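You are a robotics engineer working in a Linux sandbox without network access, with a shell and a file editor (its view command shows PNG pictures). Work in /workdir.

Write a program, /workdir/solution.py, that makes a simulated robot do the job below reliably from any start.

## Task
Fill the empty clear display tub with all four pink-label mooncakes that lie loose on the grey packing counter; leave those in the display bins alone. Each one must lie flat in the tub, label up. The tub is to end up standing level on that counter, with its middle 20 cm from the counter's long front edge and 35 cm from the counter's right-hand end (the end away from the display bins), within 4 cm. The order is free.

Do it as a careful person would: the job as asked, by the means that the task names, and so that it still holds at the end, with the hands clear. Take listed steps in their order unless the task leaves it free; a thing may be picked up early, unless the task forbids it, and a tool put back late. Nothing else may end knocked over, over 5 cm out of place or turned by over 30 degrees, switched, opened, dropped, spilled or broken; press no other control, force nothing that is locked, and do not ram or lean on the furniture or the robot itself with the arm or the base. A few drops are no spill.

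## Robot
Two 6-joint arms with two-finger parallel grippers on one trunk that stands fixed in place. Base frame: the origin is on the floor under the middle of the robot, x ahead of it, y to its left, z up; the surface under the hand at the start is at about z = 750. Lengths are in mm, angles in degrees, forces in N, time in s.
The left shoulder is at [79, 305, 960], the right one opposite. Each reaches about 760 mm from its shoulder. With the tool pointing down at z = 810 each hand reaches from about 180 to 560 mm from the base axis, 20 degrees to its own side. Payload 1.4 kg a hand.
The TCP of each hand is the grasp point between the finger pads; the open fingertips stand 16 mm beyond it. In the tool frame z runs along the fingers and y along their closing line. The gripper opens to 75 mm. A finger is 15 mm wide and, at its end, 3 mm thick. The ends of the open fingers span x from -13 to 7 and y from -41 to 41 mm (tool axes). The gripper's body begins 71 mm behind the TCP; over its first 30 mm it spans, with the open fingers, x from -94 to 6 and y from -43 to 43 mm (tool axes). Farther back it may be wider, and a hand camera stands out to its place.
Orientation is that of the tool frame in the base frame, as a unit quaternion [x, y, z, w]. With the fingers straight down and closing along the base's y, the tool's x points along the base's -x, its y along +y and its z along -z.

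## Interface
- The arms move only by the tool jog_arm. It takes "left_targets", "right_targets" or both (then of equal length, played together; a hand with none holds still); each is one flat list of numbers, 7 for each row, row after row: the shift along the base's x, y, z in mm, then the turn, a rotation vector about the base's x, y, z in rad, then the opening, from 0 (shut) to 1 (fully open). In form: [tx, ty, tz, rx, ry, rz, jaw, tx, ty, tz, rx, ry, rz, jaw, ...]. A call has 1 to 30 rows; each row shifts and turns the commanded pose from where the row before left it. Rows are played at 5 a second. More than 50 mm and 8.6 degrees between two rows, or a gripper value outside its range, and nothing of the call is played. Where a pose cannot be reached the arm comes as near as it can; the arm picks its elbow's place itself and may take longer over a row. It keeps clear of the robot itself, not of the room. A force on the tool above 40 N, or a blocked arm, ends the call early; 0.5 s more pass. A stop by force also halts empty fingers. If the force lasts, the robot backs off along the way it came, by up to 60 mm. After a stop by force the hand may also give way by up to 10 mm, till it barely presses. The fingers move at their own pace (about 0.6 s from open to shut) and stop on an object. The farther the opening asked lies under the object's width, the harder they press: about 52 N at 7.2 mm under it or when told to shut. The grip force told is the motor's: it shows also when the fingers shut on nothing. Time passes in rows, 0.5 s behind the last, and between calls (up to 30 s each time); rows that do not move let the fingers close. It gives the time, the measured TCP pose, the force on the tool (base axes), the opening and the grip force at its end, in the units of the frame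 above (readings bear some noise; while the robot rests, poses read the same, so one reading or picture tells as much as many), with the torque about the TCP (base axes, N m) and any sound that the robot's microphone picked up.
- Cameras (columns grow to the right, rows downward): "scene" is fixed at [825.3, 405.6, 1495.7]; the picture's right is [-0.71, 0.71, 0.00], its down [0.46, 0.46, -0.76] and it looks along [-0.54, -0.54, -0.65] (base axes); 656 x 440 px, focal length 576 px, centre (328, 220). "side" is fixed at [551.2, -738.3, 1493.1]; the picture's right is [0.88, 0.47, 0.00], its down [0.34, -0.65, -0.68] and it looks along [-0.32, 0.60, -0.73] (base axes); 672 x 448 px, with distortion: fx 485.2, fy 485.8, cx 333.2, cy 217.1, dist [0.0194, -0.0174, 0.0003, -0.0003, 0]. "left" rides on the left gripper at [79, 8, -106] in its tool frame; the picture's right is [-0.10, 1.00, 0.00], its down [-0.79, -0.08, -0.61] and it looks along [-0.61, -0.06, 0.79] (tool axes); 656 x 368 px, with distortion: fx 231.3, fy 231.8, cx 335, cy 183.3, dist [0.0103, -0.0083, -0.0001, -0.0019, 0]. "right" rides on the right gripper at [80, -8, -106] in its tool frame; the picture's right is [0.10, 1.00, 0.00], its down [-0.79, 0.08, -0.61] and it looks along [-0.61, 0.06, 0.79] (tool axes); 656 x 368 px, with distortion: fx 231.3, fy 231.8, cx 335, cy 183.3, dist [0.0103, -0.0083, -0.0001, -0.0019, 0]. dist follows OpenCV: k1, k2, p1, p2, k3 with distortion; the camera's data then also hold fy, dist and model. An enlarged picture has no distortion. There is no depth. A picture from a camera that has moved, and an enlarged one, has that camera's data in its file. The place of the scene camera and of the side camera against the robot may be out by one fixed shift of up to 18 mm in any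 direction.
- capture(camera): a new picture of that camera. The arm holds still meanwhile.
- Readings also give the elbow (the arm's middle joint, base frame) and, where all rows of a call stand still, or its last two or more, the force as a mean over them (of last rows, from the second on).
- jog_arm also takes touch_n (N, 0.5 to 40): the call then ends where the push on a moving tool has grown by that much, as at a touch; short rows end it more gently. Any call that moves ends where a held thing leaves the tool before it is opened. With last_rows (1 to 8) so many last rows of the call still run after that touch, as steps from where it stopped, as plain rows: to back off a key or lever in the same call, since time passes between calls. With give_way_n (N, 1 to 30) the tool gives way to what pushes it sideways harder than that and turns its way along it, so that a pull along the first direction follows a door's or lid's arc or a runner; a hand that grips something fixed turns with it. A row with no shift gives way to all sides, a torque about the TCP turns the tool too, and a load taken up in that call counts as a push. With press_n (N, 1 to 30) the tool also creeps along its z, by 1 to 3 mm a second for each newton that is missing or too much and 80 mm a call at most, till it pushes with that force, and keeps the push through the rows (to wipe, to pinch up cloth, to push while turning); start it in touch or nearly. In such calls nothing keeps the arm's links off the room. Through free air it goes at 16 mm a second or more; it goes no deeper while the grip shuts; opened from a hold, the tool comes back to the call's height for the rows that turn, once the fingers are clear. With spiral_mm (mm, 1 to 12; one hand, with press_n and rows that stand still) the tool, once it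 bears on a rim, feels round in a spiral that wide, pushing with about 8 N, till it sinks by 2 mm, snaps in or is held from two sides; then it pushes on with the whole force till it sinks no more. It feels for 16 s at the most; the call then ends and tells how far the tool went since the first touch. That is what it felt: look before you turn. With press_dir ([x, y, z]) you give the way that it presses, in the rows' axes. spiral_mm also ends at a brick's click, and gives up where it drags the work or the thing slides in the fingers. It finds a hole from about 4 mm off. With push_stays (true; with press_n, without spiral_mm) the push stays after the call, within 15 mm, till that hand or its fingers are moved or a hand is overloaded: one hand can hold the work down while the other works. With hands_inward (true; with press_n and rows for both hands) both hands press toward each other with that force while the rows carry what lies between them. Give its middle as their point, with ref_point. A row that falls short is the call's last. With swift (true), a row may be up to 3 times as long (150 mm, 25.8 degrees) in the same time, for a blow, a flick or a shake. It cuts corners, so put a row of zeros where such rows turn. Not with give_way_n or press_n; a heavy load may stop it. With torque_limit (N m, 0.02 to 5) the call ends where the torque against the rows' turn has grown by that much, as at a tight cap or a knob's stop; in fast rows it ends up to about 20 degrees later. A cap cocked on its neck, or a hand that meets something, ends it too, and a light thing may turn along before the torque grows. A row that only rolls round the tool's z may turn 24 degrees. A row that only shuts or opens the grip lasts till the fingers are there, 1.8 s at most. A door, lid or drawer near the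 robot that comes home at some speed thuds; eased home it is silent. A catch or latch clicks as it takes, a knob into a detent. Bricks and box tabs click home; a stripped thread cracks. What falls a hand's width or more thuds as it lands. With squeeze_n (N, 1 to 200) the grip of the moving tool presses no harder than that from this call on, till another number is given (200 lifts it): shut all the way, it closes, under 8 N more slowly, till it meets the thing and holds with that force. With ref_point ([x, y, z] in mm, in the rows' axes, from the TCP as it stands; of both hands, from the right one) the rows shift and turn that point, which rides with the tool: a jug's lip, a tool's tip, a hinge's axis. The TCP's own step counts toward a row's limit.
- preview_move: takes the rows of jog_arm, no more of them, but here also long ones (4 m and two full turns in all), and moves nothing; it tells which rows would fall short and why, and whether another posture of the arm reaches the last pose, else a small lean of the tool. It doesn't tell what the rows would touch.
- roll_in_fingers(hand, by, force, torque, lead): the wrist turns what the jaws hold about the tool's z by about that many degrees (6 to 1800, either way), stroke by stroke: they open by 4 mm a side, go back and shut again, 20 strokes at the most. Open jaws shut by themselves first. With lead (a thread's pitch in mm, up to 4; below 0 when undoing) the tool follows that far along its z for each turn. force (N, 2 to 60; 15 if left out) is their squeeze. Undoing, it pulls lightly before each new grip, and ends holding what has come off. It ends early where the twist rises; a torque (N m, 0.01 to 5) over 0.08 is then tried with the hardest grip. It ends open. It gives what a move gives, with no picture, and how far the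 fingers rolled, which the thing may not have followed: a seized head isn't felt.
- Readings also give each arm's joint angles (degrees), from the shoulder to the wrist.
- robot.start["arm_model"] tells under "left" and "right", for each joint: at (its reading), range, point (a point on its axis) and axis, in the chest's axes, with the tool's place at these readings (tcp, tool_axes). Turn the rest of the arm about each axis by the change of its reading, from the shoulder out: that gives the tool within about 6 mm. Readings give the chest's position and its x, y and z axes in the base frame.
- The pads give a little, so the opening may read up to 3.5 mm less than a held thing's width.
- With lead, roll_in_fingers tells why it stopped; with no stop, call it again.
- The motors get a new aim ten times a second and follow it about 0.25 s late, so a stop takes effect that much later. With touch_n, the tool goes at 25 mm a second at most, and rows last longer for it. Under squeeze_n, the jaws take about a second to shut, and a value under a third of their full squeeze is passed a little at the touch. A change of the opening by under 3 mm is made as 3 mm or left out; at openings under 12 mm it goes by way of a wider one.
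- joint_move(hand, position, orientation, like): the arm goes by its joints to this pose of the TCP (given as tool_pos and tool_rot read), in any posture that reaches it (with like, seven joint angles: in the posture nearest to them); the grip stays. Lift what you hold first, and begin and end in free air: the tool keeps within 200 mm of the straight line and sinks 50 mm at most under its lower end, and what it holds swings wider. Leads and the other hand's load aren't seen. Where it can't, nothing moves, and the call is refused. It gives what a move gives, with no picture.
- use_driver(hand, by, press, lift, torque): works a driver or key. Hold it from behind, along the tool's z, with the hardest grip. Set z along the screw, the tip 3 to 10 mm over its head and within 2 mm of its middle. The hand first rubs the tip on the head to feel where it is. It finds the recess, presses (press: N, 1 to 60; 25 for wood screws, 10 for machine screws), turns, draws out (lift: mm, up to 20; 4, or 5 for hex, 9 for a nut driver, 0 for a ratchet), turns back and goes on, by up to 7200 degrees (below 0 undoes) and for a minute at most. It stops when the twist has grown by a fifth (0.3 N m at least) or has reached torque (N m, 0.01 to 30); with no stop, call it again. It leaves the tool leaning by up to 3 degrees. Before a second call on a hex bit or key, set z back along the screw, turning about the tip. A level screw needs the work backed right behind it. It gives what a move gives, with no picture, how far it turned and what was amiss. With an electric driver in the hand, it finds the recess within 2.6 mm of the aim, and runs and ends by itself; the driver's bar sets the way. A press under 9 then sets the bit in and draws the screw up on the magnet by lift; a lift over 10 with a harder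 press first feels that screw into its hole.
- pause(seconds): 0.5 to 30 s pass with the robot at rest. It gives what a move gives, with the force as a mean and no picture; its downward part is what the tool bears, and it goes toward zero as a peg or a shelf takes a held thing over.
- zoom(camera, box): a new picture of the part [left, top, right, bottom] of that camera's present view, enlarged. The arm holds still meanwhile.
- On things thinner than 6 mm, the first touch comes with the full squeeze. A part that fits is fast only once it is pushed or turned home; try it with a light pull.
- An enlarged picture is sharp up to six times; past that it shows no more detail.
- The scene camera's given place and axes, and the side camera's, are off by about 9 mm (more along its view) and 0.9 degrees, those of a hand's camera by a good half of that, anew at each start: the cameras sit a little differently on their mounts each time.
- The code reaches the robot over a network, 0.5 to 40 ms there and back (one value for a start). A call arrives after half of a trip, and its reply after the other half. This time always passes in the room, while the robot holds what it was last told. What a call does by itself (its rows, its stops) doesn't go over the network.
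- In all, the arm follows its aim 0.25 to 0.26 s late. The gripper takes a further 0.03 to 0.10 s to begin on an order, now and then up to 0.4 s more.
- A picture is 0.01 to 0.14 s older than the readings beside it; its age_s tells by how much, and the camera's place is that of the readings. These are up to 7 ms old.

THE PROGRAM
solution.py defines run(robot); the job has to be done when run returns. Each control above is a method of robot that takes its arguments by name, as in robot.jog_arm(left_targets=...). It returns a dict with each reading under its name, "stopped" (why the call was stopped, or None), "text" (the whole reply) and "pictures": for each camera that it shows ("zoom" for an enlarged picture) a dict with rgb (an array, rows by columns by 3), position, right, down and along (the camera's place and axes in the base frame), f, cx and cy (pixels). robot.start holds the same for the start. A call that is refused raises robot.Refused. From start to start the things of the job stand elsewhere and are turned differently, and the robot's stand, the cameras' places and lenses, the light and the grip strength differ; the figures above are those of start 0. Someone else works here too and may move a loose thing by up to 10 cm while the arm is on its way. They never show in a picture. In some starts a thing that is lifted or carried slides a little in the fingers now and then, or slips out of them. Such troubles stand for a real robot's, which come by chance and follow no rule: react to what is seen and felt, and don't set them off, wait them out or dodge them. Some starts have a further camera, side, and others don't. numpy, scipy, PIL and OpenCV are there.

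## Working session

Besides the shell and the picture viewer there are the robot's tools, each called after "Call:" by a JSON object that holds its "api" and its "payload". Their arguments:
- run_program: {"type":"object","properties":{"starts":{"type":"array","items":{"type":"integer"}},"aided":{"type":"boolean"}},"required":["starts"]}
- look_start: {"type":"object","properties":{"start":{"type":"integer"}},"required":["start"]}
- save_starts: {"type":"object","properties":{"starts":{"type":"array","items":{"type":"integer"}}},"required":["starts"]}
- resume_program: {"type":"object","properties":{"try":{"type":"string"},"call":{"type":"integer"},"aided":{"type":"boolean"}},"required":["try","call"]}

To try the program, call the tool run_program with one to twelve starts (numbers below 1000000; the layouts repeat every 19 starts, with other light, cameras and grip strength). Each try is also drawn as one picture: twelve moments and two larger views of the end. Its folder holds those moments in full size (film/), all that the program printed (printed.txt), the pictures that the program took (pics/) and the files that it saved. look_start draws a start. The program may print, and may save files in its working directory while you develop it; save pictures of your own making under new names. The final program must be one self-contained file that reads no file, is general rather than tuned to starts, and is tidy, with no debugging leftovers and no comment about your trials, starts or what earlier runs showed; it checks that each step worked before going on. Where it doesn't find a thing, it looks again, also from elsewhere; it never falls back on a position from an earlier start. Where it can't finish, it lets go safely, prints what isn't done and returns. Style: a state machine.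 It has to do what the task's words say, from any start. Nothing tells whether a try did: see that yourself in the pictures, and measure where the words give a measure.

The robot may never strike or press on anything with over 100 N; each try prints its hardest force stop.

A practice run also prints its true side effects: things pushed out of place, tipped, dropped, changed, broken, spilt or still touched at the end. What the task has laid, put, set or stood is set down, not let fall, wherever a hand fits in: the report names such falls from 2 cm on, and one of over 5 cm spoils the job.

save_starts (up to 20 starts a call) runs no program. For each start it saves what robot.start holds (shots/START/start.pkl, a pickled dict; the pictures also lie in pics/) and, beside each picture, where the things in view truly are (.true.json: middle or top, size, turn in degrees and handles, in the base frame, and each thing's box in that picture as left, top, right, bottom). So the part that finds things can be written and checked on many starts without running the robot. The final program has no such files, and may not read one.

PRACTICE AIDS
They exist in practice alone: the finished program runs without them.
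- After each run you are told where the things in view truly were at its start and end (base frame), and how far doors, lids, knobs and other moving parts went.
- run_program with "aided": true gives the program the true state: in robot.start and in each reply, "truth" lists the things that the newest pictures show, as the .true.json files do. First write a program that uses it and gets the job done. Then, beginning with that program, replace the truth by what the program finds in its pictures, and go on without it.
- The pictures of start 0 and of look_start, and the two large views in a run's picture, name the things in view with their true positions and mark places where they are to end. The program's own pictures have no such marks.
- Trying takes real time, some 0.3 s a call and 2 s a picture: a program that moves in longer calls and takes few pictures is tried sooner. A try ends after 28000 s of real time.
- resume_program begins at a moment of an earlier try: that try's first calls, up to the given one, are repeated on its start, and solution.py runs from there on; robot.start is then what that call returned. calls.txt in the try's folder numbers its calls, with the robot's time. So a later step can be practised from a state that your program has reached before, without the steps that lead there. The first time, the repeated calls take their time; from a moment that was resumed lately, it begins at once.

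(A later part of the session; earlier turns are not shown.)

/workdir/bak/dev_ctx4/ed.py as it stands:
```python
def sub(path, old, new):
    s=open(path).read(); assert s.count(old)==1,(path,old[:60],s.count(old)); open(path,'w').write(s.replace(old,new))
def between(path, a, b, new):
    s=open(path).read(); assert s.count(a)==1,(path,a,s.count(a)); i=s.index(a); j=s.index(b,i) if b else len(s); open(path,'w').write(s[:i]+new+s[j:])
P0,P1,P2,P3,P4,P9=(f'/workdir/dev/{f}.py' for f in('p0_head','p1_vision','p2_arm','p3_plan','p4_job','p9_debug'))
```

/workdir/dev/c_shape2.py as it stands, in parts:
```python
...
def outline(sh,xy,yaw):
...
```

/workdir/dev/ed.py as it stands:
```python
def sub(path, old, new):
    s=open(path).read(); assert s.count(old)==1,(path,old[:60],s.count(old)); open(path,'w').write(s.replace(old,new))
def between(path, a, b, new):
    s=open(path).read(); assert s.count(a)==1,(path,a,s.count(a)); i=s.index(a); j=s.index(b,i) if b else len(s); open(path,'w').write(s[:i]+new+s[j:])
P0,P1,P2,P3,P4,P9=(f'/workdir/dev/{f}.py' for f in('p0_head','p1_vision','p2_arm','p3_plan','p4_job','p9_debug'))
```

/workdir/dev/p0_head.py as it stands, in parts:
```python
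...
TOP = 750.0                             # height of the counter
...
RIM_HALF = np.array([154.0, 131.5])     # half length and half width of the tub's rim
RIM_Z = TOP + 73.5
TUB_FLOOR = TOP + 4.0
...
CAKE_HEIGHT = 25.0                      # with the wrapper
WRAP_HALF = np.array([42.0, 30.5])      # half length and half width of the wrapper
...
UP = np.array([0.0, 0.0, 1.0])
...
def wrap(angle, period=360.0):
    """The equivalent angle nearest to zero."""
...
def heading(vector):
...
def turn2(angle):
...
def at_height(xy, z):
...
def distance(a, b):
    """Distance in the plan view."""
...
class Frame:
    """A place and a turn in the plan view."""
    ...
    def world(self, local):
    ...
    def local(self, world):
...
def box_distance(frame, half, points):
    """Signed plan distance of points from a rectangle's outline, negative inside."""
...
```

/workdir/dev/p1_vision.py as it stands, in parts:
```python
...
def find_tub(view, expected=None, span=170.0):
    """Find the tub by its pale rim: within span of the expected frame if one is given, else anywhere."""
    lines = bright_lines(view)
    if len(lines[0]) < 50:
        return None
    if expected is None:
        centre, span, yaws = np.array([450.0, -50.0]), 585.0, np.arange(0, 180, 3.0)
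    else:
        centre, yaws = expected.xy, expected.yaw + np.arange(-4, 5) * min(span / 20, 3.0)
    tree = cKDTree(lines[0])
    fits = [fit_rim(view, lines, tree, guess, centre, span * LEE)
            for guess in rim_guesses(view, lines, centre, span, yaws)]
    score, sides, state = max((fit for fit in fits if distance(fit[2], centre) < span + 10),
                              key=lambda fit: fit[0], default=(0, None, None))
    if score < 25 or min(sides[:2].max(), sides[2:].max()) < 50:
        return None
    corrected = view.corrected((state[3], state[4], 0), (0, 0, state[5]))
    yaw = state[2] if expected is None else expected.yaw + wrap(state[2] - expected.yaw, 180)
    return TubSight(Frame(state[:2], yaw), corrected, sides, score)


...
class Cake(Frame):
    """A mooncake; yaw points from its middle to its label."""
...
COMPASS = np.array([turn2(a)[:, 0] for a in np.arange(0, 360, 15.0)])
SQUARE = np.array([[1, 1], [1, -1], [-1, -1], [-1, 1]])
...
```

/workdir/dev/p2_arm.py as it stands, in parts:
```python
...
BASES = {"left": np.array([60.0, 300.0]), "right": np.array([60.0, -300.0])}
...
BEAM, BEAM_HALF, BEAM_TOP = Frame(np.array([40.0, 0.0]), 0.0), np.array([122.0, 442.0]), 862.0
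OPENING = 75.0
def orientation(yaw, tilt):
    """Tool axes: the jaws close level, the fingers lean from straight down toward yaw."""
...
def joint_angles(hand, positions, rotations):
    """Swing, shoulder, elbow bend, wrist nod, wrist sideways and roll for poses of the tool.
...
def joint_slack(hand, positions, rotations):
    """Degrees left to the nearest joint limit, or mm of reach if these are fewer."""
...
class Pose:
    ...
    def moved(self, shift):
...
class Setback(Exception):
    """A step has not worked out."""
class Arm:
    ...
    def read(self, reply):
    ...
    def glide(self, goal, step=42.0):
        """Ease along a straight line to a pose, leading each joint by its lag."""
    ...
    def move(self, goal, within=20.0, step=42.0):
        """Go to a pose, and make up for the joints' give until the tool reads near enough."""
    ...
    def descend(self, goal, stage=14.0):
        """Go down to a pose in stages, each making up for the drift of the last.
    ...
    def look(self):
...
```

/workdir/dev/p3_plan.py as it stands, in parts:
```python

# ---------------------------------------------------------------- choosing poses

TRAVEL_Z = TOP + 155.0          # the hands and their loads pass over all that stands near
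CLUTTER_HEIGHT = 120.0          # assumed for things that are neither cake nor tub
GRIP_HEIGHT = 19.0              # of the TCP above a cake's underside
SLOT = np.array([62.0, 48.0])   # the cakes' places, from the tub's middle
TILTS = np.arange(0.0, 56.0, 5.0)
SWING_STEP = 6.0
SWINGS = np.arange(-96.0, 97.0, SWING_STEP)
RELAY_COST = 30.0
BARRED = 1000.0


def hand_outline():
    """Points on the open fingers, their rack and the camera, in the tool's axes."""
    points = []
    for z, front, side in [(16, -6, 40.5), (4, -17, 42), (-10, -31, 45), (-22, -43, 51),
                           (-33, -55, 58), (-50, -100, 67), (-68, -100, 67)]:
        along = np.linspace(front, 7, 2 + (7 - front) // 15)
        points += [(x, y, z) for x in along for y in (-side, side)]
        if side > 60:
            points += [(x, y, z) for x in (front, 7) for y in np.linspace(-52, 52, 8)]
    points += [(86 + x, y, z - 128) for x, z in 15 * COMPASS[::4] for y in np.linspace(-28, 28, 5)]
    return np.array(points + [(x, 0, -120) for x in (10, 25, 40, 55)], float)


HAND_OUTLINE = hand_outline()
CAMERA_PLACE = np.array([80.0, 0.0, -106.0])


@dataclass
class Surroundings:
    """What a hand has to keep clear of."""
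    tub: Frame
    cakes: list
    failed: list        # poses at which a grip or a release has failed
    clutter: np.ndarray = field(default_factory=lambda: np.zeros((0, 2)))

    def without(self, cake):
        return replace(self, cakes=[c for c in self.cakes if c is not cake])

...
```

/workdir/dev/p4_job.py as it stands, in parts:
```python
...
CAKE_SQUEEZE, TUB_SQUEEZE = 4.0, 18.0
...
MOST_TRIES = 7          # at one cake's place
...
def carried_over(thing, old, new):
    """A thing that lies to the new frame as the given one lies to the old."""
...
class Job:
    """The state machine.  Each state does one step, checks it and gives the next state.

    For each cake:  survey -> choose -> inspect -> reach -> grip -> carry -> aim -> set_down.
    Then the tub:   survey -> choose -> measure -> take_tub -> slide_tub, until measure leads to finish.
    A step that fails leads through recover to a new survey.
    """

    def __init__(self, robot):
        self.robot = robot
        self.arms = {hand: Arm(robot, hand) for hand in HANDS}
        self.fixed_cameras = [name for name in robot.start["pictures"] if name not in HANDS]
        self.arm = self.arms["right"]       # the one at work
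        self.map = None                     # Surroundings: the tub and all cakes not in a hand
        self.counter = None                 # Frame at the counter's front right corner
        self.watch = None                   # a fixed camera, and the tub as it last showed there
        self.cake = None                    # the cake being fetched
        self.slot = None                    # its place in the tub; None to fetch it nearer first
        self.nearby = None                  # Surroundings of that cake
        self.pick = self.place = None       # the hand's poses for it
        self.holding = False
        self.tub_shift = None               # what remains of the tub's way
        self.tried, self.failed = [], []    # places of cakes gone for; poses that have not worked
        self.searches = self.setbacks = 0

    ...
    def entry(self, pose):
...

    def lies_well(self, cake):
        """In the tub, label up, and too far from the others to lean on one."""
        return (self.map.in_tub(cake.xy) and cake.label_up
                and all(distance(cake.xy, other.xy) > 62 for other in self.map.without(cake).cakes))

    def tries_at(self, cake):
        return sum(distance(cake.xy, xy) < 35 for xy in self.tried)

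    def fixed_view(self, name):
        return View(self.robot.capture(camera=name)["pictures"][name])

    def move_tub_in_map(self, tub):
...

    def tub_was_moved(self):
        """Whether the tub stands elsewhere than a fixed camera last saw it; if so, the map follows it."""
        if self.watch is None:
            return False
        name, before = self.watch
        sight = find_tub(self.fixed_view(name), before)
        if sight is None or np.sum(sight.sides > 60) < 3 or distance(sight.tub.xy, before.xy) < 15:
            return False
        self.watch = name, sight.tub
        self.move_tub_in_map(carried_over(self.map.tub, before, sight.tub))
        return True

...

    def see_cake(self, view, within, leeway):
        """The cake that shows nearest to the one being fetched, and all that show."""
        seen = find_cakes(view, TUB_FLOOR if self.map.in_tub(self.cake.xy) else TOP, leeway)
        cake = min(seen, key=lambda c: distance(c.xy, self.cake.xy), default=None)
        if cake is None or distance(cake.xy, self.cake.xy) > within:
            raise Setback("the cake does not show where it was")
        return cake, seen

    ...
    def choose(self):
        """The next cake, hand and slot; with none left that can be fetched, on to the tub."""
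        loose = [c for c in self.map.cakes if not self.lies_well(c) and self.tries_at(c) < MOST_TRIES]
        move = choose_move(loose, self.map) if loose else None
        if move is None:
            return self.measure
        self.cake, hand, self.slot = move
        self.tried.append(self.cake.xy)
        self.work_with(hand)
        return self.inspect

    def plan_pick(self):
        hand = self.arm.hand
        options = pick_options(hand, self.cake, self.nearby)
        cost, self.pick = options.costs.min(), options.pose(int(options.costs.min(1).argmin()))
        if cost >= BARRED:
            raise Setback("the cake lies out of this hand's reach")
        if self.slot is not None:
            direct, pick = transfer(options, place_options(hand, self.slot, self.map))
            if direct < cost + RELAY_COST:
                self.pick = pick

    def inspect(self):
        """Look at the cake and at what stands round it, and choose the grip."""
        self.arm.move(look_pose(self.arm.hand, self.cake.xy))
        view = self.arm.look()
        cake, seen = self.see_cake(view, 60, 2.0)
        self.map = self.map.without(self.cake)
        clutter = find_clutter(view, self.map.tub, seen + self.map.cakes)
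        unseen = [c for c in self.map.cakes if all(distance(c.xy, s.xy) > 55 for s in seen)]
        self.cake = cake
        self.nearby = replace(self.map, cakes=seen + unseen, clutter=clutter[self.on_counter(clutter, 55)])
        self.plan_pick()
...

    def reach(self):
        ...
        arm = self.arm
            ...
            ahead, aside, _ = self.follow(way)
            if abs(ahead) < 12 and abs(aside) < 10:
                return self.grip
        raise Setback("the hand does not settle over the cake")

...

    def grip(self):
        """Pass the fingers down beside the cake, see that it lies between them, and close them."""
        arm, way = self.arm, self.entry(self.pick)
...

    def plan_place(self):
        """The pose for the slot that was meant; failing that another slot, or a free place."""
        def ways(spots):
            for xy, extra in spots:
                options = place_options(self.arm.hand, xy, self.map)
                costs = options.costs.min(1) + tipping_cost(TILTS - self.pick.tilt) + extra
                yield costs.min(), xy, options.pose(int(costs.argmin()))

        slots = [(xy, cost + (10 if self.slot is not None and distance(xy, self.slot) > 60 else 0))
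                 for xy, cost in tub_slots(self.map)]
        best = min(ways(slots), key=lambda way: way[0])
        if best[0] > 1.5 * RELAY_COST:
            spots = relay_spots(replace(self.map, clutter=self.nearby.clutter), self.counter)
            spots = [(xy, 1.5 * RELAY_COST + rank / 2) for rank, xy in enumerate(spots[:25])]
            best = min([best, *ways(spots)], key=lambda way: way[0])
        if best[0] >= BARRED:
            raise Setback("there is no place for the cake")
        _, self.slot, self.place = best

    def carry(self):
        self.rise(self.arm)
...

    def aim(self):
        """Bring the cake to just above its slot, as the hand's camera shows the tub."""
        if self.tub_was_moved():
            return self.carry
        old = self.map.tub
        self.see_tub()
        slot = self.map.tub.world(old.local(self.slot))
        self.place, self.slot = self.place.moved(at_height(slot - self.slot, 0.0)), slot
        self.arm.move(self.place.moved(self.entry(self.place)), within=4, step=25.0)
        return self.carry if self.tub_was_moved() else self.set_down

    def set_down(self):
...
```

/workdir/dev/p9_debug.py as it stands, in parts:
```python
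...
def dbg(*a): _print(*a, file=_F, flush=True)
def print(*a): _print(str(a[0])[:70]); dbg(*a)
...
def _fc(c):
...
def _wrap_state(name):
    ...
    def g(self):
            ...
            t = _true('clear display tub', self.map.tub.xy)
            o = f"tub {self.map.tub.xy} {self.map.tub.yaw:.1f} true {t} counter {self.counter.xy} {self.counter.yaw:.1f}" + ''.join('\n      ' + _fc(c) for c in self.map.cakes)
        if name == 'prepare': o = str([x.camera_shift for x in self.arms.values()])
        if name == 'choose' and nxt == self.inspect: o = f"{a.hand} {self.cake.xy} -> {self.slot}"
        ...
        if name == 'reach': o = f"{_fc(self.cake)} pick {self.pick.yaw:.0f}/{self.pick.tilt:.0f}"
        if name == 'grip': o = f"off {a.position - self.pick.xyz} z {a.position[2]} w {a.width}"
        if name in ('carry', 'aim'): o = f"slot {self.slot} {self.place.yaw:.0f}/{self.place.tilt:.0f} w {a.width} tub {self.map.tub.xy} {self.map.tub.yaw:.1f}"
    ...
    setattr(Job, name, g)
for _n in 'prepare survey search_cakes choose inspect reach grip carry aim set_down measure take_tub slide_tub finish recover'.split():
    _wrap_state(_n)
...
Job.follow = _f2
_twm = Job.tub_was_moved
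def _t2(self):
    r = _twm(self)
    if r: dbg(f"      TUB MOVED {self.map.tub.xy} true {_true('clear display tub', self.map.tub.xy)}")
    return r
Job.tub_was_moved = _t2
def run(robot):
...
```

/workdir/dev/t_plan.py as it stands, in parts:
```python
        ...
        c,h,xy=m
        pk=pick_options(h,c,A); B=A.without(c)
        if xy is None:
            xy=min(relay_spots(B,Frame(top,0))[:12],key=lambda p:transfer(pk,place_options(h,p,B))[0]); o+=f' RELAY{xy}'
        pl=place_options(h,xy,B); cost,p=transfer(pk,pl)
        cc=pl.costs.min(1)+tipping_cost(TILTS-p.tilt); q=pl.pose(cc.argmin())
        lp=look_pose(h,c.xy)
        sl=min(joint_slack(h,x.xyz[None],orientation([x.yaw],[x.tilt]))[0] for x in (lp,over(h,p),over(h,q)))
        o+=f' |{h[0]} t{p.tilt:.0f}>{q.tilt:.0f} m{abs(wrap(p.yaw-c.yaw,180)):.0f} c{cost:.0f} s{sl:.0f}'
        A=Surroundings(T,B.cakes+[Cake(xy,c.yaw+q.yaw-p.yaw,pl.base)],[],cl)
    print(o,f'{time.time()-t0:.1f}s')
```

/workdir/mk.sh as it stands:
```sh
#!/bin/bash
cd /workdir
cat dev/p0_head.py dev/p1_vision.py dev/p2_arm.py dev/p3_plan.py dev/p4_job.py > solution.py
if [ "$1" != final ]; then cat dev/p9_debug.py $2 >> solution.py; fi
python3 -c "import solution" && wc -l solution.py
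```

```bash
cd /workdir && python3 - <<'EOF'
exec(open('/workdir/dev/ed.py').read())
sub(P1,"span * LEE)","span / 4)")
open(P3,'w').write('''

# ---------------------------------------------------------------- choosing poses

TRAVEL_Z = TOP + 155.0          # the hands and their loads pass over all that stands near
CLUTTER_HEIGHT = 120.0          # assumed for things that are neither cake nor tub
GRIP_HEIGHT = 19.0              # of the TCP above a cake's underside
MOST_ASKEW = 15.0               # a cake is longer than the fingers open, so they take its long sides
TILTS = np.arange(0.0, 56.0, 5.0)
SWING_STEP = 6.0
SWINGS = np.arange(-96.0, 97.0, SWING_STEP)
SLOTS = np.array([(x, y) for x in (50, 62, 74, 88) for y in (42, 49, 56, 66)], float)     # in a quarter of the tub
TURN_COST, RELAY_COST, BARRED = 7.0, 30.0, 1000.0


def hand_outline(opening):
    """Points on the fingers, their racks and the camera, in the tool's axes."""
    points = []
    for z, front, thickness in [(16, -6, 3), (4, -17, 4.5), (-10, -31, 7.5), (-22, -43, 13.5),
                                (-33, -55, 20.5), (-50, -100, 29.5), (-68, -100, 29.5)]:
        side = opening / 2 + thickness
        if z <= -50:
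            side = max(side, 50.0)
            points += [(x, y, z) for x in (front, 7) for y in np.linspace(15 - side, side - 15, 8)]
        points += [(x, y, z) for x in np.linspace(front, 7, 2 + (7 - front) // 15) for y in (-side, side)]
    points += [(86 + x, y, z - 128) for x, z in 15 * COMPASS[::4] for y in np.linspace(-28, 28, 5)]
    return np.array(points + [(x, 0, -120) for x in (10, 25, 40, 55)], float)


OPEN_HAND, SHUT_HAND = hand_outline(OPENING), hand_outline(0.0)
CAMERA_PLACE = np.array([80.0, 0.0, -106.0])


def forward(yaw):
    return np.stack([np.cos(np.radians(yaw)), np.sin(np.radians(yaw))], -1)


def wrapper_reach(angle):
    """How far a wrapper reaches from its middle, at that angle to its length."""
    return np.abs(forward(angle)) @ WRAP_HALF


def wrapper_gap(a, b):
    """The room between two cakes' wrappers, negative where they overlap."""
    return np.max([np.abs(forward(axis) @ (a.xy - b.xy)) - wrapper_reach(a.yaw - axis) - wrapper_reach(b.yaw - axis)
                   for axis in np.broadcast_arrays(a.yaw, a.yaw + 90, b.yaw, b.yaw + 90)], axis=0)


@dataclass
class Surroundings:
    """What a hand has to keep clear of."""
    tub: Frame
    cakes: list
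    failed: list        # poses at which a grip or a release has failed
    clutter: np.ndarray = field(default_factory=lambda: np.zeros((0, 2)))

    def without(self, *cakes):
        return replace(self, cakes=[c for c in self.cakes if all(c is not cake for cake in cakes)])

    def in_tub(self, xy):
        return box_distance(self.tub, RIM_HALF, xy) < 0

    def gaps(self, points):
        """How far points are from the tub's walls, from each cake and from the clutter."""
        plan, z = points[..., :2], points[..., 2]
        columns = [(np.abs(box_distance(self.tub, RIM_HALF - 2, plan)) - 2, RIM_Z + 2)]
        columns += [(box_distance(c, WRAP_HALF - 6, plan), c.base + CAKE_HEIGHT) for c in self.cakes]
        if len(self.clutter):
            columns.append((cKDTree(self.clutter).query(plan)[0], TOP + CLUTTER_HEIGHT))
        return [np.hypot(np.maximum(gap, 0), np.maximum(z - top, 0)) for gap, top in columns]

    def room_in_quarter(self, cake):
        """How far a cake in the tub stays from its two middle lines and from its two nearer walls."""
        place = np.abs(self.tub.local(cake.xy))
        reach = np.stack([wrapper_reach(cake.yaw - self.tub.yaw + turn) for turn in (0, 90)], -1)
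        return place - reach, RIM_HALF - 5 - place - reach


def robot_gaps(points):
    """How far points are from the beam that bears the arms, and from the arms' feet on it."""
    beam = np.hypot(np.maximum(box_distance(BEAM, BEAM_HALF, points), 0), np.maximum(points[..., 2] - BEAM_TOP, 0))
    return [beam - 8] + [np.linalg.norm(points[..., :2] - base, axis=-1) - 65 for base in BASES.values()]


def entry_way(around, xy, yaw, tilt):
    """From a pose at a place back to where the hand comes in: along the fingers, but upright in the tub."""
    if around.in_tub(xy):
        return 85.0 * UP
    return 36.0 * at_height(-np.tan(np.radians(np.minimum(tilt, 35.0)))[..., None] * forward(yaw), 1.0)


def grip_position(xy, base, yaw, tilt):
    """Where the TCP is when the pads are beside the middle of a cake."""
    short = 3.0 + 6.0 * np.sin(np.radians(tilt))
    lift = np.maximum(tilt - 40.0, 0.0) / 5
    return at_height(xy - short[..., None] * forward(yaw), base + GRIP_HEIGHT) + lift[..., None] * UP


def grip_pose(hand, cake, yaw, tilt):
    """The pose for a grip, leaning farther than asked if the cake is not to be reached otherwise."""
    tilts = np.arange(tilt, max(tilt, TILTS[-1]) + 0.5)
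    positions = grip_position(cake.xy, cake.base, yaw, tilts)
    _, reach_left = joint_angles(hand, positions, orientation(yaw, tilts))
    least = int(np.argmax(np.minimum(reach_left, 0.0)))
    return Pose(positions[least], yaw, tilts[least])


def over(hand, pose):
    """The pose at travel height from which a hand comes down to the given one."""
    outward = pose.xyz[:2] - BASES[hand]
    reach = np.linalg.norm(outward)
    back = np.clip(reach - 400, 0, 45) * outward / reach
    return Pose(at_height(pose.xyz[:2] - back, TRAVEL_Z), pose.yaw, pose.tilt)


def slack_cost(slack):
    return BARRED * (slack < -12) + 4 * np.clip(3 - slack, 0, None) + 8 * np.clip(1 - slack / 35, 0, 1) ** 2


def gap_cost(gap):
    return 12 * np.clip(1 - gap / 28, 0, 1) ** 2 + 10 * np.clip(9 - gap, 0, None)


def room_cost(positions, rotations, outline, around):
    """Rate poses by the room that is left round the hand."""
    points = positions[:, None] + outline @ rotations.transpose(0, 2, 1)
    floor = points[:, outline[:, 2] < -40, 2] - TOP + 4
    return sum(gap_cost(gap.min(1)) for gap in around.gaps(points) + robot_gaps(points) + [floor])


@dataclass
class Options:
    """The ways in which a hand can be at a cake's place: a cost for each tilt and yaw."""
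    xy: np.ndarray
    base: float
    yaws: np.ndarray
    costs: np.ndarray

    def best(self, tilt_costs=0.0):
        """The least cost, with these further costs for the tilts, and its pose."""
        costs = self.costs + np.reshape(tilt_costs, (-1, 1))
        row, column = np.unravel_index(costs.argmin(), costs.shape)
        yaw, tilt = self.yaws[column], TILTS[row]
        return costs[row, column], Pose(grip_position(self.xy, self.base, yaw, tilt), yaw, tilt)


def pose_grid(hand, xy, favoured_yaw=0.0):
    """The yaws to be tried at a place; then the yaw, tilt and awkwardness of each pose of the grid."""
    yaws = heading(xy - BASES[hand]) + SWINGS
    yaws += wrap(favoured_yaw - yaws[0], SWING_STEP)
    swing, tilt = (grid.ravel() for grid in np.meshgrid(SWINGS, TILTS))
    return yaws, np.tile(yaws, len(TILTS)), tilt, (swing / 90) ** 2 + (tilt / 40) ** 2


def hand_options(hand, xy, base, around, favoured_yaw=0.0):
    """Rate the poses at a cake's place by the room left to the joints and round the hand."""
    yaws, yaw, tilt, costs = pose_grid(hand, xy, favoured_yaw)
    positions, rotations = grip_position(xy, base, yaw, tilt), orientation(yaw, tilt)
    costs += slack_cost(np.minimum(joint_slack(hand, positions, rotations),
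                                   joint_slack(hand, positions + entry_way(around, xy, yaw, tilt), rotations)))
    costs += room_cost(positions, rotations, OPEN_HAND, around)
    for pose in around.failed:
        if distance(pose.xyz, xy) < 35:
            costs += 6 * (np.abs(wrap(yaw - pose.yaw)) < 25)
    return Options(xy, base, yaws, costs.reshape(len(TILTS), -1))


def pick_options(hand, cake, around):
    """As hand_options, with the cost of a grip askew or else of turning the cake first."""
    options = hand_options(hand, cake.xy, cake.base, around.without(cake), cake.yaw)
    askew = np.abs(wrap(options.yaws - cake.yaw, 180))
    options.costs += np.where(askew < MOST_ASKEW, (askew / 12) ** 2 * (1.6 + TILTS[:, None] / 20),
                              TURN_COST + askew / 30)
    return options


def place_options(hand, xy, around):
    """As hand_options; in the tub a cake is to keep to its quarter, and clear of the others."""
    if not around.in_tub(xy):
        return hand_options(hand, xy, TOP, around)
    options = hand_options(hand, xy, TUB_FLOOR, around)
    laid = Frame(xy, options.yaws)
    to_middle, to_wall = around.room_in_quarter(laid)
    options.costs += np.sum((np.clip(13 - to_middle, 0, None) / 4) ** 2 + (np.clip(14 - to_wall, 0, None) / 3) ** 2, 1)
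    for cake in around.cakes:
        if around.in_tub(cake.xy):
            gap = wrapper_gap(laid, cake)
            options.costs += (np.clip(26 - gap, 0, None) / 5) ** 2 + BARRED * (gap < 4)
    return options


def tub_options(hand, around):
    """For each quarter of the tub, the options at the places in it."""
    quarters = [around.tub.world(SLOTS * signs) for signs in SQUARE]
    return [[place_options(hand, xy, around) for xy in spots if all(distance(xy, c.xy) > 64 for c in around.cakes)]
            for spots in quarters]


def tipping_cost(change):
    """A held cake tips by as much as the hand's tilt changes."""
    return (change / 9) ** 2 + BARRED * (np.abs(change) > 26)


def transfer(pick, place):
    """The cost of the best way from a pick to a place, and the pose for the pick."""
    return pick.best(np.min(place.costs.min(1) + tipping_cost(TILTS[:, None] - TILTS), axis=1))


def stroke_way(angle, end):
    """The way of a fingertip that pushes one end of a cake round by that angle, in the cake's frame."""
    pivot, lever, side = np.array([-11.0, 0.0]), 37.0, -np.sign(angle)
    arc = [turn2(a) @ (lever, 36 * side) for a in np.linspace(0, angle, 2 + int(abs(angle) / 22))]
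    return end * (pivot + [(lever, 60 * side), *arc, turn2(angle) @ (lever, 48 * side)])


def stroke_positions(cake, way, yaw, tilt):
    return [grip_position(xy, cake.base + 3, yaw, tilt) for xy in cake.world(way)]


def plan_stroke(hand, cake, turn, around):
    """How the shut fingers best turn a cake by that much, or by half of it: cost, way and pose over the cake."""
    yaws, yaw, tilt, awkward = pose_grid(hand, cake.xy)
    rotations, around = orientation(yaw, tilt), around.without(cake)
    hover = grip_position(cake.xy, cake.base, yaw, tilt) + entry_way(around, cake.xy, yaw, tilt)
    awkward += room_cost(hover, rotations, OPEN_HAND, around) + slack_cost(joint_slack(hand, hover, rotations))
    strokes = []
    for angle in (turn, turn / 2, turn - np.sign(turn) * 180):
        for way in (stroke_way(angle, 1), stroke_way(angle, -1)):
            costs = [room_cost(positions, rotations, SHUT_HAND, around) + slack_cost(joint_slack(hand, positions, rotations))
                     for positions in stroke_positions(cake, way, yaw, tilt)]
            costs = awkward + np.max(costs, axis=0) + (angle / 60) ** 2 + abs(wrap(turn - angle, 180)) / 3
            cost, pose = Options(cake.xy, cake.base, yaws, costs.reshape(len(TILTS), -1)).best()
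            strokes.append((cost, way, pose))
    return min(strokes, key=lambda stroke: stroke[0])


def relay_spots(around, counter):
    """Free places on the counter, those that both hands reach best first."""
    spots = counter.world(np.dstack(np.meshgrid(np.arange(100, 300, 30), np.arange(100, 1200, 30))).reshape(-1, 2))
    spots = spots[(np.min(around.gaps(at_height(spots, TOP)), axis=0) > 90) & ~around.in_tub(spots)]
    return spots[np.argsort(np.max([np.linalg.norm(spots - base, axis=1) for base in BASES.values()], axis=0))]


def choose_move(loose, around):
    """Share the tub's quarters out among the loose cakes.

    Gives the cake to take first, the hand, and its place in the tub; or None for the place
    if it has to be fetched nearer first.  Gives None if no cake is within reach.
    """
    quarters = {hand: tub_options(hand, around.without(*loose)) for hand in HANDS}
    table, efforts = [], []
    for cake in loose:
        picks = {hand: pick_options(hand, cake, around) for hand in HANDS}
        nearer = min(HANDS, key=lambda hand: picks[hand].costs.min())
        efforts.append(picks[nearer].costs.min())
        table.append([min([(transfer(picks[hand], place)[0], hand, place.xy)
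                           for hand in HANDS for place in quarters[hand][quarter]]
                          + [(efforts[-1] + RELAY_COST, nearer, None)], key=lambda way: way[0])
                      for quarter in range(4)])
    rows, columns = linear_sum_assignment([[way[0] for way in row] for row in table])
    first, quarter = min(zip(rows, columns), key=lambda pair: efforts[pair[0]])
    cost, hand, xy = table[first][quarter]
    return (loose[first], hand, xy) if cost < BARRED else None


def look_pose(hand, xy, span=330.0):
    """A pose from which the hand's camera sees a place from about that far, clear of the fingers."""
    yaw = np.clip(heading(xy - BASES[hand]), -75, 75)
    poses = []
    for tilt in np.arange(0.0, 51.0, 5.0):
        camera = at_height(xy, TOP) - span * orientation(yaw, tilt + 24)[:, 2]
        xyz = camera - orientation(yaw, tilt) @ CAMERA_PLACE
        poses.append(Pose(at_height(xyz, max(xyz[2], TRAVEL_Z)), yaw, tilt))
    slack = joint_slack(hand, np.array([p.xyz for p in poses]), orientation(yaw, [p.tilt for p in poses]))
    return poses[int(np.argmax(np.minimum(slack, 12)))]
''')
s=open('/workdir/dev/t_plan.py').read()
a=s.index("        pk=pick_options(h,c,A)"); 
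s=s[:a]+'''        pk=pick_options(h,c,A); B=A.without(c)
        if xy is None:
            xy=min(relay_spots(B,Frame(top,0))[:12],key=lambda p:transfer(pk,place_options(h,p,B))[0]); o+=f' RELAY{xy}'
        pl=place_options(h,xy,B); cost,p=transfer(pk,pl)
        turn=wrap(p.yaw-c.yaw,180)
        if abs(turn)>MOST_ASKEW:
            sc,way,sp=plan_stroke(h,c,turn,A); o+=f' |TURN {turn:.0f} c{sc:.0f} {sp.yaw-p.yaw:.0f}/{sp.tilt:.0f} n{len(way)}'
        _,q=pl.best(tipping_cost(TILTS-p.tilt))
        lp=look_pose(h,c.xy)
        sl=min(joint_slack(h,x.xyz[None],orientation([x.yaw],[x.tilt]))[0] for x in (lp,over(h,p),over(h,q)))
        o+=f' |{h[0]} t{p.tilt:.0f}>{q.tilt:.0f} m{abs(turn):.0f} c{cost:.0f} {T.local(xy)}'
        A=Surroundings(T,B.cakes+[Cake(xy,q.yaw,pl.base)],[],cl)
    print(o,'gap %.0f'%min(wrapper_gap(a,b) for a in A.cakes for b in A.cakes if a is not b),f'{time.time()-t0:.1f}s')
'''
open('/workdir/dev/t_plan.py','w').write(s)
EOF
python3 dev/t_plan.py $(seq 0 18)
```

```text
 0 |l t30>30 m0 c1 [-50.  56.] |r t0>0 m0 c1 [-50. -66.] |r t20>20 m0 c3 [50. 56.] |TURN -54 c2 -24/15 n6 |r t0>0 m54 c11 [ 50. -66.] gap 33 14.2s
 1 |r t0>0 m0 c1 [-50. -56.] |r t20>20 m0 c1 [ 50. -56.] |r t20>20 m0 c1 [50. 56.] |l t50>50 m0 c7 [-62.  42.] gap 25 12.3s
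 2 |r t0>0 m0 c0 [ 50. -66.] |l t20>20 m0 c1 [-50.  56.] |l t5>5 m0 c2 [-50. -66.] |l t55>40 m12 c20 [62. 66.] gap 35 12.3s
 3 |l t20>20 m0 c1 [ 50. -56.] |l t0>5 m0 c1 [50. 66.] |r t0>5 m0 c2 [-50.  66.] |l t45>35 m6 c6 [-62. -66.] gap 31 12.2s
 4 |l t20>20 m0 c1 [ 50. -56.] |r t45>40 m0 c3 [-62. -66.] |r t10>15 m6 c8 [-50.  66.] |l t40>40 m12 c10 [50. 66.] gap 27 12.4s
 5 |l t35>35 m0 c2 [-50. -66.] |r t0>0 m6 c3 [ 50. -66.] |l t0>10 m0 c4 [-50.  66.] |TURN 24 c0 41/20 n5 |l t25>25 m24 c9 [50. 56.] gap 35 14.3s
 6 |r t20>20 m0 c1 [50. 56.] |l t25>25 m0 c1 [-50.  56.] |TURN 72 c2 22/5 n7 |r t5>5 m72 c11 [ 50. -66.] |TURN -48 c5 -8/55 n6 |l t50>45 m48 c20 [-50. -66.] gap 27 16.4s
 7 |l t25>30 m0 c2 [50. 56.] |r t10>10 m0 c1 [-50. -66.] |l t10>10 m0 c1 [-50.  66.] |l t45>40 m0 c8 [ 62. -66.] gap 28 12.6s
 8 |r t15>15 m0 c3 [ 50. -66.] |l t10>10 m0 c1 [-50.  66.] |l t25>25 m0 c2 [50. 56.] |TURN 42 c1 17/40 n5 |l t35>35 m42 c10 [-50. -66.] gap 31 14.2s
 9 |l t30>30 m0 c1 [ 50. -66.] |l t5>5 m0 c2 [50. 56.] |r t20>20 m0 c1 [-50. -56.] |TURN -42 c10 -7/55 n5 |l t50>40 m42 c20 [-62.  49.] gap 25 14.2s
10 |l t0>0 m0 c1 [50. 56.] |r t20>20 m0 c6 [-62.  42.] |l t30>30 m6 c6 [ 50. -66.] |TURN -78 c37 -3/55 n7 |l t50>40 m78 c16 [-50. -66.] gap 35 14.3s
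11 |l t5>5 m0 c0 [-50. -66.] |r t10>10 m0 c1 [ 50. -66.] |l t35>35 m0 c5 [50. 66.] |l t25>25 m12 c11 [-50.  66.] gap 30 12.2s
12 |r t20>20 m0 c1 [50. 56.] |l t25>25 m0 c3 [-62. -42.] |l t40>40 m0 c3 [-50.  66.] |TURN -60 c1 -12/0 n6 |r t0>0 m60 c9 [ 50. -66.] gap 33 13.8s
13 |l t20>20 m0 c1 [-50.  56.] |l t0>5 m0 c1 [-50. -66.] |l t35>35 m0 c3 [62. 42.] |r t0>0 m0 c2 [ 50. -66.] gap 35 12.0s
14 |r t15>20 m0 c1 [50. 56.] |r t5>5 m0 c1 [ 50. -66.] |l t10>15 m0 c4 [-50. -66.] |l t40>35 m6 c6 [-50.  66.] gap 31 12.2s
15 |l t20>20 m0 c3 [88. 42.] |r t35>35 m6 c3 [ 50. -66.] |r t15>20 m6 c4 [-50. -56.] |r t0>0 m0 c3 [-50.  66.] gap 32 11.8s
16 |l t25>25 m0 c1 [ 50. -66.] |l t5>5 m0 c1 [50. 66.] |r t10>10 m6 c2 [-50.  66.] |TURN 72 c4 -5/50 n7 |l t45>40 m72 c13 [-62. -66.] gap 31 13.5s
17 |r t0>0 m0 c0 [-50.  56.] |l t0>0 m0 c2 [50. 66.] |r t35>30 m6 c3 [-50. -66.] |l t45>35 m6 c5 [ 50. -66.] gap 30 12.0s
18 |r t0>0 m0 c1 [-50.  56.] |l t15>20 m6 c2 [ 50. -56.] |l t30>30 m6 c3 [-50. -66.] |l t0>0 m0 c5 [50. 66.] gap 32 12.1s
```

```bash
cd /workdir && python3 - <<'EOF'
exec(open('/workdir/dev/ed.py').read())
sub(P4,'''    For each cake:  survey -> choose -> inspect -> reach -> grip -> carry -> aim -> set_down.
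''','''    For each cake:  survey -> choose -> inspect -> reach -> grip -> carry -> aim -> set_down.
    One that lies crosswise to every good grip first gets:  ... -> reach -> turn.
''')
sub(P4,'''        self.pick = self.place = None       # the hand's poses for it
''','''        self.pick = self.place = None       # the hand's poses for it
        self.stroke = None                  # the way of the fingertips, if it has to be turned first
''')
between(P4,'    def lies_well(self, cake):','    def tries_at','''    def lies_well(self, cake):
        """In the tub, label up, and clear of the others' wrappers, so flat on its floor."""
        return (self.map.in_tub(cake.xy) and cake.label_up
                and all(wrapper_gap(cake, other) > 2 for other in self.map.without(cake).cakes))

    def in_the_way(self, cake):
        """In the middle of the tub, while others have yet to come in."""
        return (self.map.room_in_quarter(cake)[0].min() < -12
                and not all(self.map.in_tub(other.xy) for other in self.map.cakes))

''')
between(P4,'    def tub_was_moved(self):','    def see_cake','''    def tub_stays(self):
        """Whether the tub stands where a fixed camera last saw it; None if that camera cannot tell.

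        If it has been moved, the map follows it.
        """
        if self.watch is None:
            return None
        name, before = self.watch
        sight = find_tub(self.fixed_view(name), before)
        if sight is None or np.sum(sight.sides > 60) < 3:
            return None
        if distance(sight.tub.xy, before.xy) < 15:
            return True
        self.watch = name, sight.tub
        self.move_tub_in_map(carried_over(self.map.tub, before, sight.tub))
        return False

    def see_tub(self, needed=True):
        """Bring the map's tub to where the hand's camera shows it, a little way off at most."""
        sight = find_tub(self.arm.look(), self.map.tub, 30.0)
        if sight is not None:
            self.move_tub_in_map(sight.tub)
        elif needed:
            raise Setback("the tub does not show where it was")
        return sight

''')
sub(P4,'''        loose = [c for c in self.map.cakes if not self.lies_well(c) and self.tries_at(c) < MOST_TRIES]
''','''        loose = [c for c in self.map.cakes
                 if (not self.lies_well(c) or self.in_the_way(c)) and self.tries_at(c) < MOST_TRIES]
''')
between(P4,'    def plan_pick(self):','    def inspect','''    def plan_pick(self):
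        """The grip that suits the cake's slot best, or the stroke that turns the cake for it."""
        hand = self.arm.hand
        options = pick_options(hand, self.cake, self.nearby)
        cost, self.pick = options.best()
        if cost >= BARRED:
            raise Setback("the cake lies out of this hand's reach")
        if self.slot is not None:
            direct, pick = transfer(options, place_options(hand, self.slot, self.map))
            if direct < cost + RELAY_COST:
                self.pick = pick
        turn, self.stroke = wrap(self.pick.yaw - self.cake.yaw, 180), None
        if abs(turn) > MOST_ASKEW:
            cost, way, pose = plan_stroke(hand, self.cake, turn, self.nearby)
            if cost < BARRED:
                self.stroke, self.pick = way, pose

''')
sub(P4,'''            if abs(ahead) < 12 and abs(aside) < 10:
                return self.grip
''','''            if abs(ahead) < 12 and abs(aside) < 10:
                return self.grip if self.stroke is None else self.turn
''')
sub(P4,'''    def grip(self):
        """Pass the fingers''','''    def turn(self):
        """Push one end of the cake round with the shut fingertips; the next survey shows how it lies then."""
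        arm, way = self.arm, self.entry(self.pick)
        first, *rest = [replace(self.pick, xyz=xyz)
                        for xyz in stroke_positions(self.cake, self.stroke, self.pick.yaw, self.pick.tilt)]
        arm.move(self.pick.moved(way + 6 * UP), within=6, step=25.0)
        arm.grip(0.0, CAKE_SQUEEZE)
        arm.move(first.moved(way[2] * UP), within=4, step=25.0)
        if arm.descend(first, 12.0) > 8:
            raise Setback("the hand is held up on its way down")
        for pose in rest:
            arm.glide(pose, 14.0)
        arm.move(arm.pose.moved((way[2] + 6) * UP), step=20.0)
        arm.grip(OPENING, CAKE_SQUEEZE)
        return self.survey

    def grip(self):
        """Pass the fingers''')
between(P4,'    def plan_place(self):','    def carry','''    def plan_place(self):
        """The best pose in the tub, by choice in the quarter that was meant; failing that, at a free place."""
        def best(places):
            ways = [(*options.best(tipping_cost(TILTS - self.pick.tilt) + extra), options.xy) for options, extra in places]
            return min(ways, key=lambda way: way[0], default=(BARRED,))

        way = best((options, 10 * (self.slot is not None and distance(options.xy, self.slot) > 60))
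                   for quarter in tub_options(self.arm.hand, self.map) for options in quarter)
        if way[0] > 1.5 * RELAY_COST:
            spots = relay_spots(replace(self.map, clutter=self.nearby.clutter), self.counter)[:25]
            relay = best((place_options(self.arm.hand, xy, self.map), 1.5 * RELAY_COST + rank / 2)
                         for rank, xy in enumerate(spots))
            way = relay if relay[0] < way[0] else way
        if way[0] >= BARRED:
            raise Setback("there is no place for the cake")
        _, self.place, self.slot = way

''')
sub(P4,'''        if self.tub_was_moved():
            return self.carry
        old = self.map.tub
        self.see_tub()
''','''        stays = self.tub_stays()
        if stays is False:
            return self.carry
        old = self.map.tub
        self.see_tub(needed=not stays)
''')
sub(P4,"return self.carry if self.tub_was_moved() else self.set_down","return self.carry if self.tub_stays() is False else self.set_down")
sub(P4,"        if self.tub_was_moved():\n            raise","        if self.tub_stays() is False:\n            raise")
s=open(P9).read()
s=s.replace("_twm = Job.tub_was_moved","_twm = Job.tub_stays").replace("Job.tub_was_moved = _t2","Job.tub_stays = _t2").replace('''    if r: dbg(f"      TUB MOVED''','''    if not r: dbg(f"      TUB {r}''')
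s=s.replace("inspect reach grip carry","inspect reach turn grip carry")
s=s.replace('''        if name == 'grip':''','''        if name in ('inspect', 'reach') and self.stroke is not None: o += f" STROKE {self.stroke[0]} {self.stroke[-1]}"
        if name == 'turn': o = f"{a.position}"
        if name == 'grip':''')
s=s.replace("""+ ''.join('\\n      ' + _fc(c) for c in self.map.cakes)""","""+ ''.join('\\n      ' + _fc(c) + ('' if self.lies_well(c) or not self.map.in_tub(c.xy) else ' BAD') for c in self.map.cakes)""")
open(P9,'w').write(s)
EOF
./mk.sh dev
```

```text
1622 solution.py
```

Call:
{"api": "run_program", "payload": {"starts": [16,12,10,6,9,14], "aided": true}}

```text
start 16: the program ran to its end; ended at 331 s after 229 calls; force stops 0; side effects: none; picture: runs/017_start16/film.png
truly, at the start (base frame, mm): mooncake middle [427.0, 219.0, 762.0], turned 80.0 degrees; clear display tub top [422.0, -27.0, 754.0], turned 93.0 degrees; mooncake middle [530.0, 300.0, 762.0], turned -126.0 degrees; mooncake middle [328.0, -275.0, 762.0], turned -169.0 degrees; mooncake middle [689.0, 186.0, 762.0], turned -97.0 degrees; clear display tub middle [422.0, -27.0, 787.0], turned 93.0 degrees; packing counter top [680.0, 135.0, 750.0], turned -90.0 degrees; shop scale tare button middle [627.0, 465.0, 814.0], slid to -0.0 (shut 0.0, open 2.0)
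truly, at the end (base frame, mm): mooncake middle [539.0, -248.0, 766.0]; clear display tub top [487.0, -300.0, 754.0], turned 92.0 degrees; mooncake middle [428.0, -236.0, 766.0]; mooncake middle [429.0, -351.0, 766.0]; mooncake middle [555.0, -346.0, 766.0]; clear display tub middle [487.0, -300.0, 787.0], turned 92.0 degrees; packing counter top [680.0, 135.0, 750.0], turned -90.0 degrees
truly, parts that move: shop scale tare button slides from 0 (shut) to 2 (open) mm: -0 at the start, -0 to -0 on the way, -0 at the end; printer power switch turns from -10 (shut) to 10 (open) degrees: 10 at the start, 10 to 10 on the way, 10 at the end; top counter drawer slides from 0 (shut) to 475 (open) mm: 0 at the start, 0 to 0 on the way, 0 at the end; green print button slides from 0 (shut) to 3 (open) mm: -0 at the start, -0 to -0 on the way, -0 at the end; second counter drawer slides from 0 (shut) to 475 (open) mm: 0 at the start, 0 to 0 on the way, 0 at the end; left counter cupboard door turns from 0 (shut) to 108 (open) degrees: 0 at the start, 0 to 0 on the way, 0 at the end; printer cover turns from 0 (shut) to 105 (open) degrees: -0 at the start, -0 to -0 on the way, -0 at the end; right counter cupboard door turns from 0 (shut) to 108 (open) degrees: 0 at the start, 0 to 0 on the way, 0 at the end
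Done: the four cakes lie in the tub, and it stands at its place.

start 12: the program ran to its end; ended at 312 s after 224 calls; force stops 0; side effects: none; picture: runs/017_start12/film.png
truly, at the start (base frame, mm): mooncake middle [313.0, 162.0, 762.0], turned 58.0 degrees; clear display tub top [376.0, -188.0, 754.0], turned -88.0 degrees; mooncake middle [483.0, 34.0, 762.0], turned -88.0 degrees; mooncake middle [421.0, -409.0, 762.0], turned 0.0 degrees; mooncake middle [636.0, 181.0, 762.0], turned 161.0 degrees; clear display tub middle [376.0, -188.0, 787.0], turned -88.0 degrees; packing counter top [630.0, 135.0, 750.0], turned -90.0 degrees
truly, at the end (base frame, mm): mooncake middle [489.0, -349.0, 766.0]; clear display tub top [432.0, -304.0, 754.0], turned -88.0 degrees; mooncake middle [390.0, -242.0, 766.0]; mooncake middle [370.0, -358.0, 766.0]; mooncake middle [496.0, -247.0, 766.0]; clear display tub middle [432.0, -304.0, 787.0], turned -88.0 degrees; packing counter top [630.0, 135.0, 750.0], turned -90.0 degrees
truly, parts that move: shop scale tare button slides from 0 (shut) to 2 (open) mm: -0 at the start, -0 to -0 on the way, -0 at the end; left counter cupboard door turns from 0 (shut) to 108 (open) degrees: 0 at the start, 0 to 0 on the way, 0 at the end; right counter cupboard door turns from 0 (shut) to 108 (open) degrees: 0 at the start, 0 to 0 on the way, 0 at the end; green print button slides from 0 (shut) to 3 (open) mm: -0 at the start, -0 to -0 on the way, -0 at the end; printer power switch turns from -10 (shut) to 10 (open) degrees: 10 at the start, 10 to 10 on the way, 10 at the end; printer cover turns from 0 (shut) to 105 (open) degrees: -0 at the start, -0 to -0 on the way, -0 at the end
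Done: the four cakes lie in the tub, and it stands at its place.

start 10: the program ran to its end; ended at 406 s after 275 calls; force stops 0; side effects: none; picture: runs/017_start10/film.png
truly, at the start (base frame, mm): mooncake middle [347.0, 369.0, 762.0], turned -62.0 degrees; clear display tub top [341.0, 15.0, 754.0], turned 89.0 degrees; mooncake middle [490.0, 235.0, 762.0], turned 101.0 degrees; mooncake middle [291.0, -234.0, 762.0], turned 62.0 degrees; mooncake middle [608.0, 248.0, 762.0], turned -39.0 degrees; clear display tub middle [341.0, 15.0, 787.0], turned 89.0 degrees; packing counter top [580.0, 85.0, 750.0], turned -90.0 degrees; shop scale tare button middle [527.0, 415.0, 814.0], slid to -0.0 (shut 0.0, open 2.0); red-label pastry middle [670.0, 39.0, 762.0], turned -90.0 degrees
truly, at the end (base frame, mm): mooncake middle [331.0, -305.0, 766.0]; clear display tub top [383.0, -354.0, 754.0], turned 89.0 degrees; mooncake middle [449.0, -306.0, 766.0]; mooncake middle [328.0, -408.0, 766.0]; mooncake middle [452.0, -407.0, 766.0]; clear display tub middle [383.0, -354.0, 787.0], turned 89.0 degrees; packing counter top [580.0, 85.0, 750.0], turned -90.0 degrees; shop scale tare button middle [527.0, 415.0, 814.0], slid to -0.0 (shut 0.0, open 2.0); top counter drawer middle [454.0, 547.0, 647.0], slid to 0.0 (shut 0.0, open 475.0)
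truly, parts that move: shop scale tare button slides from 0 (shut) to 2 (open) mm: -0 at the start, -0 to -0 on the way, -0 at the end; top counter drawer slides from 0 (shut) to 475 (open) mm: 0 at the start, 0 to 0 on the way, 0 at the end; printer power switch turns from -10 (shut) to 10 (open) degrees: 10 at the start, 10 to 10 on the way, 10 at the end; green print button slides from 0 (shut) to 3 (open) mm: -0 at the start, -0 to -0 on the way, -0 at the end; printer cover turns from 0 (shut) to 105 (open) degrees: -0 at the start, -0 to -0 on the way, -0 at the end; second counter drawer slides from 0 (shut) to 475 (open) mm: 0 at the start, 0 to 0 on the way, 0 at the end; third counter drawer slides from 0 (shut) to 475 (open) mm: 0 at the start, 0 to 0 on the way, 0 at the end; left counter cupboard door turns from 0 (shut) to 108 (open) degrees: 0 at the start, 0 to 0 on the way, 0 at the end
reach: the cake does not show before the fingers
Done: the four cakes lie in the tub, and it stands at its place.

start 6: the program ran to its end; ended at 373 s after 256 calls; force stops 0; side effects: none; picture: runs/017_start6/film.png
truly, at the start (base frame, mm): mooncake middle [368.0, 17.0, 762.0], turned 176.0 degrees; clear display tub top [439.0, -181.0, 754.0], turned -1.0 degrees; mooncake middle [491.0, 139.0, 762.0], turned -54.0 degrees; mooncake middle [410.0, -489.0, 762.0], turned 12.0 degrees; mooncake middle [684.0, 83.0, 762.0], turned 38.0 degrees; clear display tub middle [439.0, -181.0, 787.0], turned -1.0 degrees; packing counter top [680.0, 135.0, 750.0], turned -90.0 degrees
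truly, at the end (base frame, mm): mooncake middle [528.0, -364.0, 766.0]; clear display tub top [486.0, -296.0, 754.0], turned -2.0 degrees; mooncake middle [440.0, -239.0, 766.0]; mooncake middle [537.0, -237.0, 766.0]; mooncake middle [426.0, -358.0, 766.0]; clear display tub middle [486.0, -296.0, 787.0], turned -2.0 degrees; packing counter top [680.0, 135.0, 750.0], turned -90.0 degrees; shop scale tare button middle [627.0, 465.0, 814.0], slid to -0.0 (shut 0.0, open 2.0)
truly, parts that move: shop scale tare button slides from 0 (shut) to 2 (open) mm: -0 at the start, -0 to -0 on the way, -0 at the end; right counter cupboard door turns from 0 (shut) to 108 (open) degrees: 0 at the start, 0 to 0 on the way, 0 at the end; left counter cupboard door turns from 0 (shut) to 108 (open) degrees: 0 at the start, 0 to 0 on the way, 0 at the end; green print button slides from 0 (shut) to 3 (open) mm: -0 at the start, -0 to -0 on the way, -0 at the end; printer power switch turns from -10 (shut) to 10 (open) degrees: 10 at the start, 10 to 10 on the way, 10 at the end; printer cover turns from 0 (shut) to 105 (open) degrees: -0 at the start, -0 to -0 on the way, -0 at the end
Done: the four cakes lie in the tub, and it stands at its place.

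start 9: the program ran to its end; ended at 373 s after 264 calls; force stops 0; side effects: none; picture: runs/017_start9/film.png
truly, at the start (base frame, mm): mooncake middle [299.0, 170.0, 762.0], turned 134.0 degrees; clear display tub top [354.0, -154.0, 754.0], turned 87.0 degrees; mooncake middle [462.0, 208.0, 762.0], turned 159.0 degrees; mooncake middle [324.0, -546.0, 762.0], turned -76.0 degrees; mooncake middle [700.0, 66.0, 762.0], turned 25.0 degrees; clear display tub middle [354.0, -154.0, 787.0], turned 87.0 degrees; packing counter top [630.0, 185.0, 750.0], turned -90.0 degrees
truly, at the end (base frame, mm): mooncake middle [498.0, -300.0, 766.0]; clear display tub top [432.0, -252.0, 754.0], turned 88.0 degrees; mooncake middle [483.0, -201.0, 766.0]; mooncake middle [372.0, -198.0, 766.0]; mooncake middle [390.0, -312.0, 766.0]; clear display tub middle [432.0, -252.0, 787.0], turned 88.0 degrees; packing counter top [630.0, 185.0, 750.0], turned -90.0 degrees; shop scale tare button middle [577.0, 515.0, 814.0], slid to -0.0 (shut 0.0, open 2.0)
truly, parts that move: shop scale tare button slides from 0 (shut) to 2 (open) mm: -0 at the start, -0 to -0 on the way, -0 at the end; green print button slides from 0 (shut) to 3 (open) mm: -0 at the start, -0 to -0 on the way, -0 at the end; printer power switch turns from -10 (shut) to 10 (open) degrees: 10 at the start, 10 to 10 on the way, 10 at the end; left counter cupboard door turns from 0 (shut) to 108 (open) degrees: 0 at the start, 0 to 0 on the way, 0 at the end; right counter cupboard door turns from 0 (shut) to 108 (open) degrees: 0 at the start, 0 to 0 on the way, 0 at the end; printer cover turns from 0 (shut) to 105 (open) degrees: -0 at the start, -0 to -0 on the way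, -0 at the end
Done: the four cakes lie in the tub, and it stands at its place.

start 14: the program ran to its end; ended at 310 s after 221 calls; force stops 0; side effects: none; picture: runs/017_start14/film.png
truly, at the start (base frame, mm): mooncake middle [346.0, 132.0, 762.0], turned -98.0 degrees; clear display tub top [450.0, -110.0, 754.0], turned -89.0 degrees; mooncake middle [468.0, 129.0, 762.0], turned -155.0 degrees; mooncake middle [282.0, -563.0, 762.0], turned -160.0 degrees; mooncake middle [651.0, 113.0, 762.0], turned -7.0 degrees; clear display tub middle [450.0, -110.0, 787.0], turned -89.0 degrees; packing counter top [630.0, 135.0, 750.0], turned -90.0 degrees
truly, at the end (base frame, mm): mooncake middle [496.0, -337.0, 766.0]; clear display tub top [433.0, -292.0, 754.0], turned -89.0 degrees; mooncake middle [370.0, -240.0, 766.0]; mooncake middle [374.0, -338.0, 766.0]; mooncake middle [505.0, -230.0, 766.0]; clear display tub middle [433.0, -292.0, 787.0], turned -89.0 degrees; packing counter top [630.0, 135.0, 750.0], turned -90.0 degrees
truly, parts that move: shop scale tare button slides from 0 (shut) to 2 (open) mm: -0 at the start, -0 to -0 on the way, -0 at the end; left counter cupboard door turns from 0 (shut) to 108 (open) degrees: 0 at the start, 0 to 0 on the way, 0 at the end; right counter cupboard door turns from 0 (shut) to 108 (open) degrees: 0 at the start, 0 to 0 on the way, 0 at the end; green print button slides from 0 (shut) to 3 (open) mm: -0 at the start, -0 to -0 on the way, -0 at the end; printer power switch turns from -10 (shut) to 10 (open) degrees: 10 at the start, 10 to 10 on the way, 10 at the end; printer cover turns from 0 (shut) to 105 (open) degrees: -0 at the start, -0 to -0 on the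 way, -0 at the end
Done: the four cakes lie in the tub, and it stands at its place.
```

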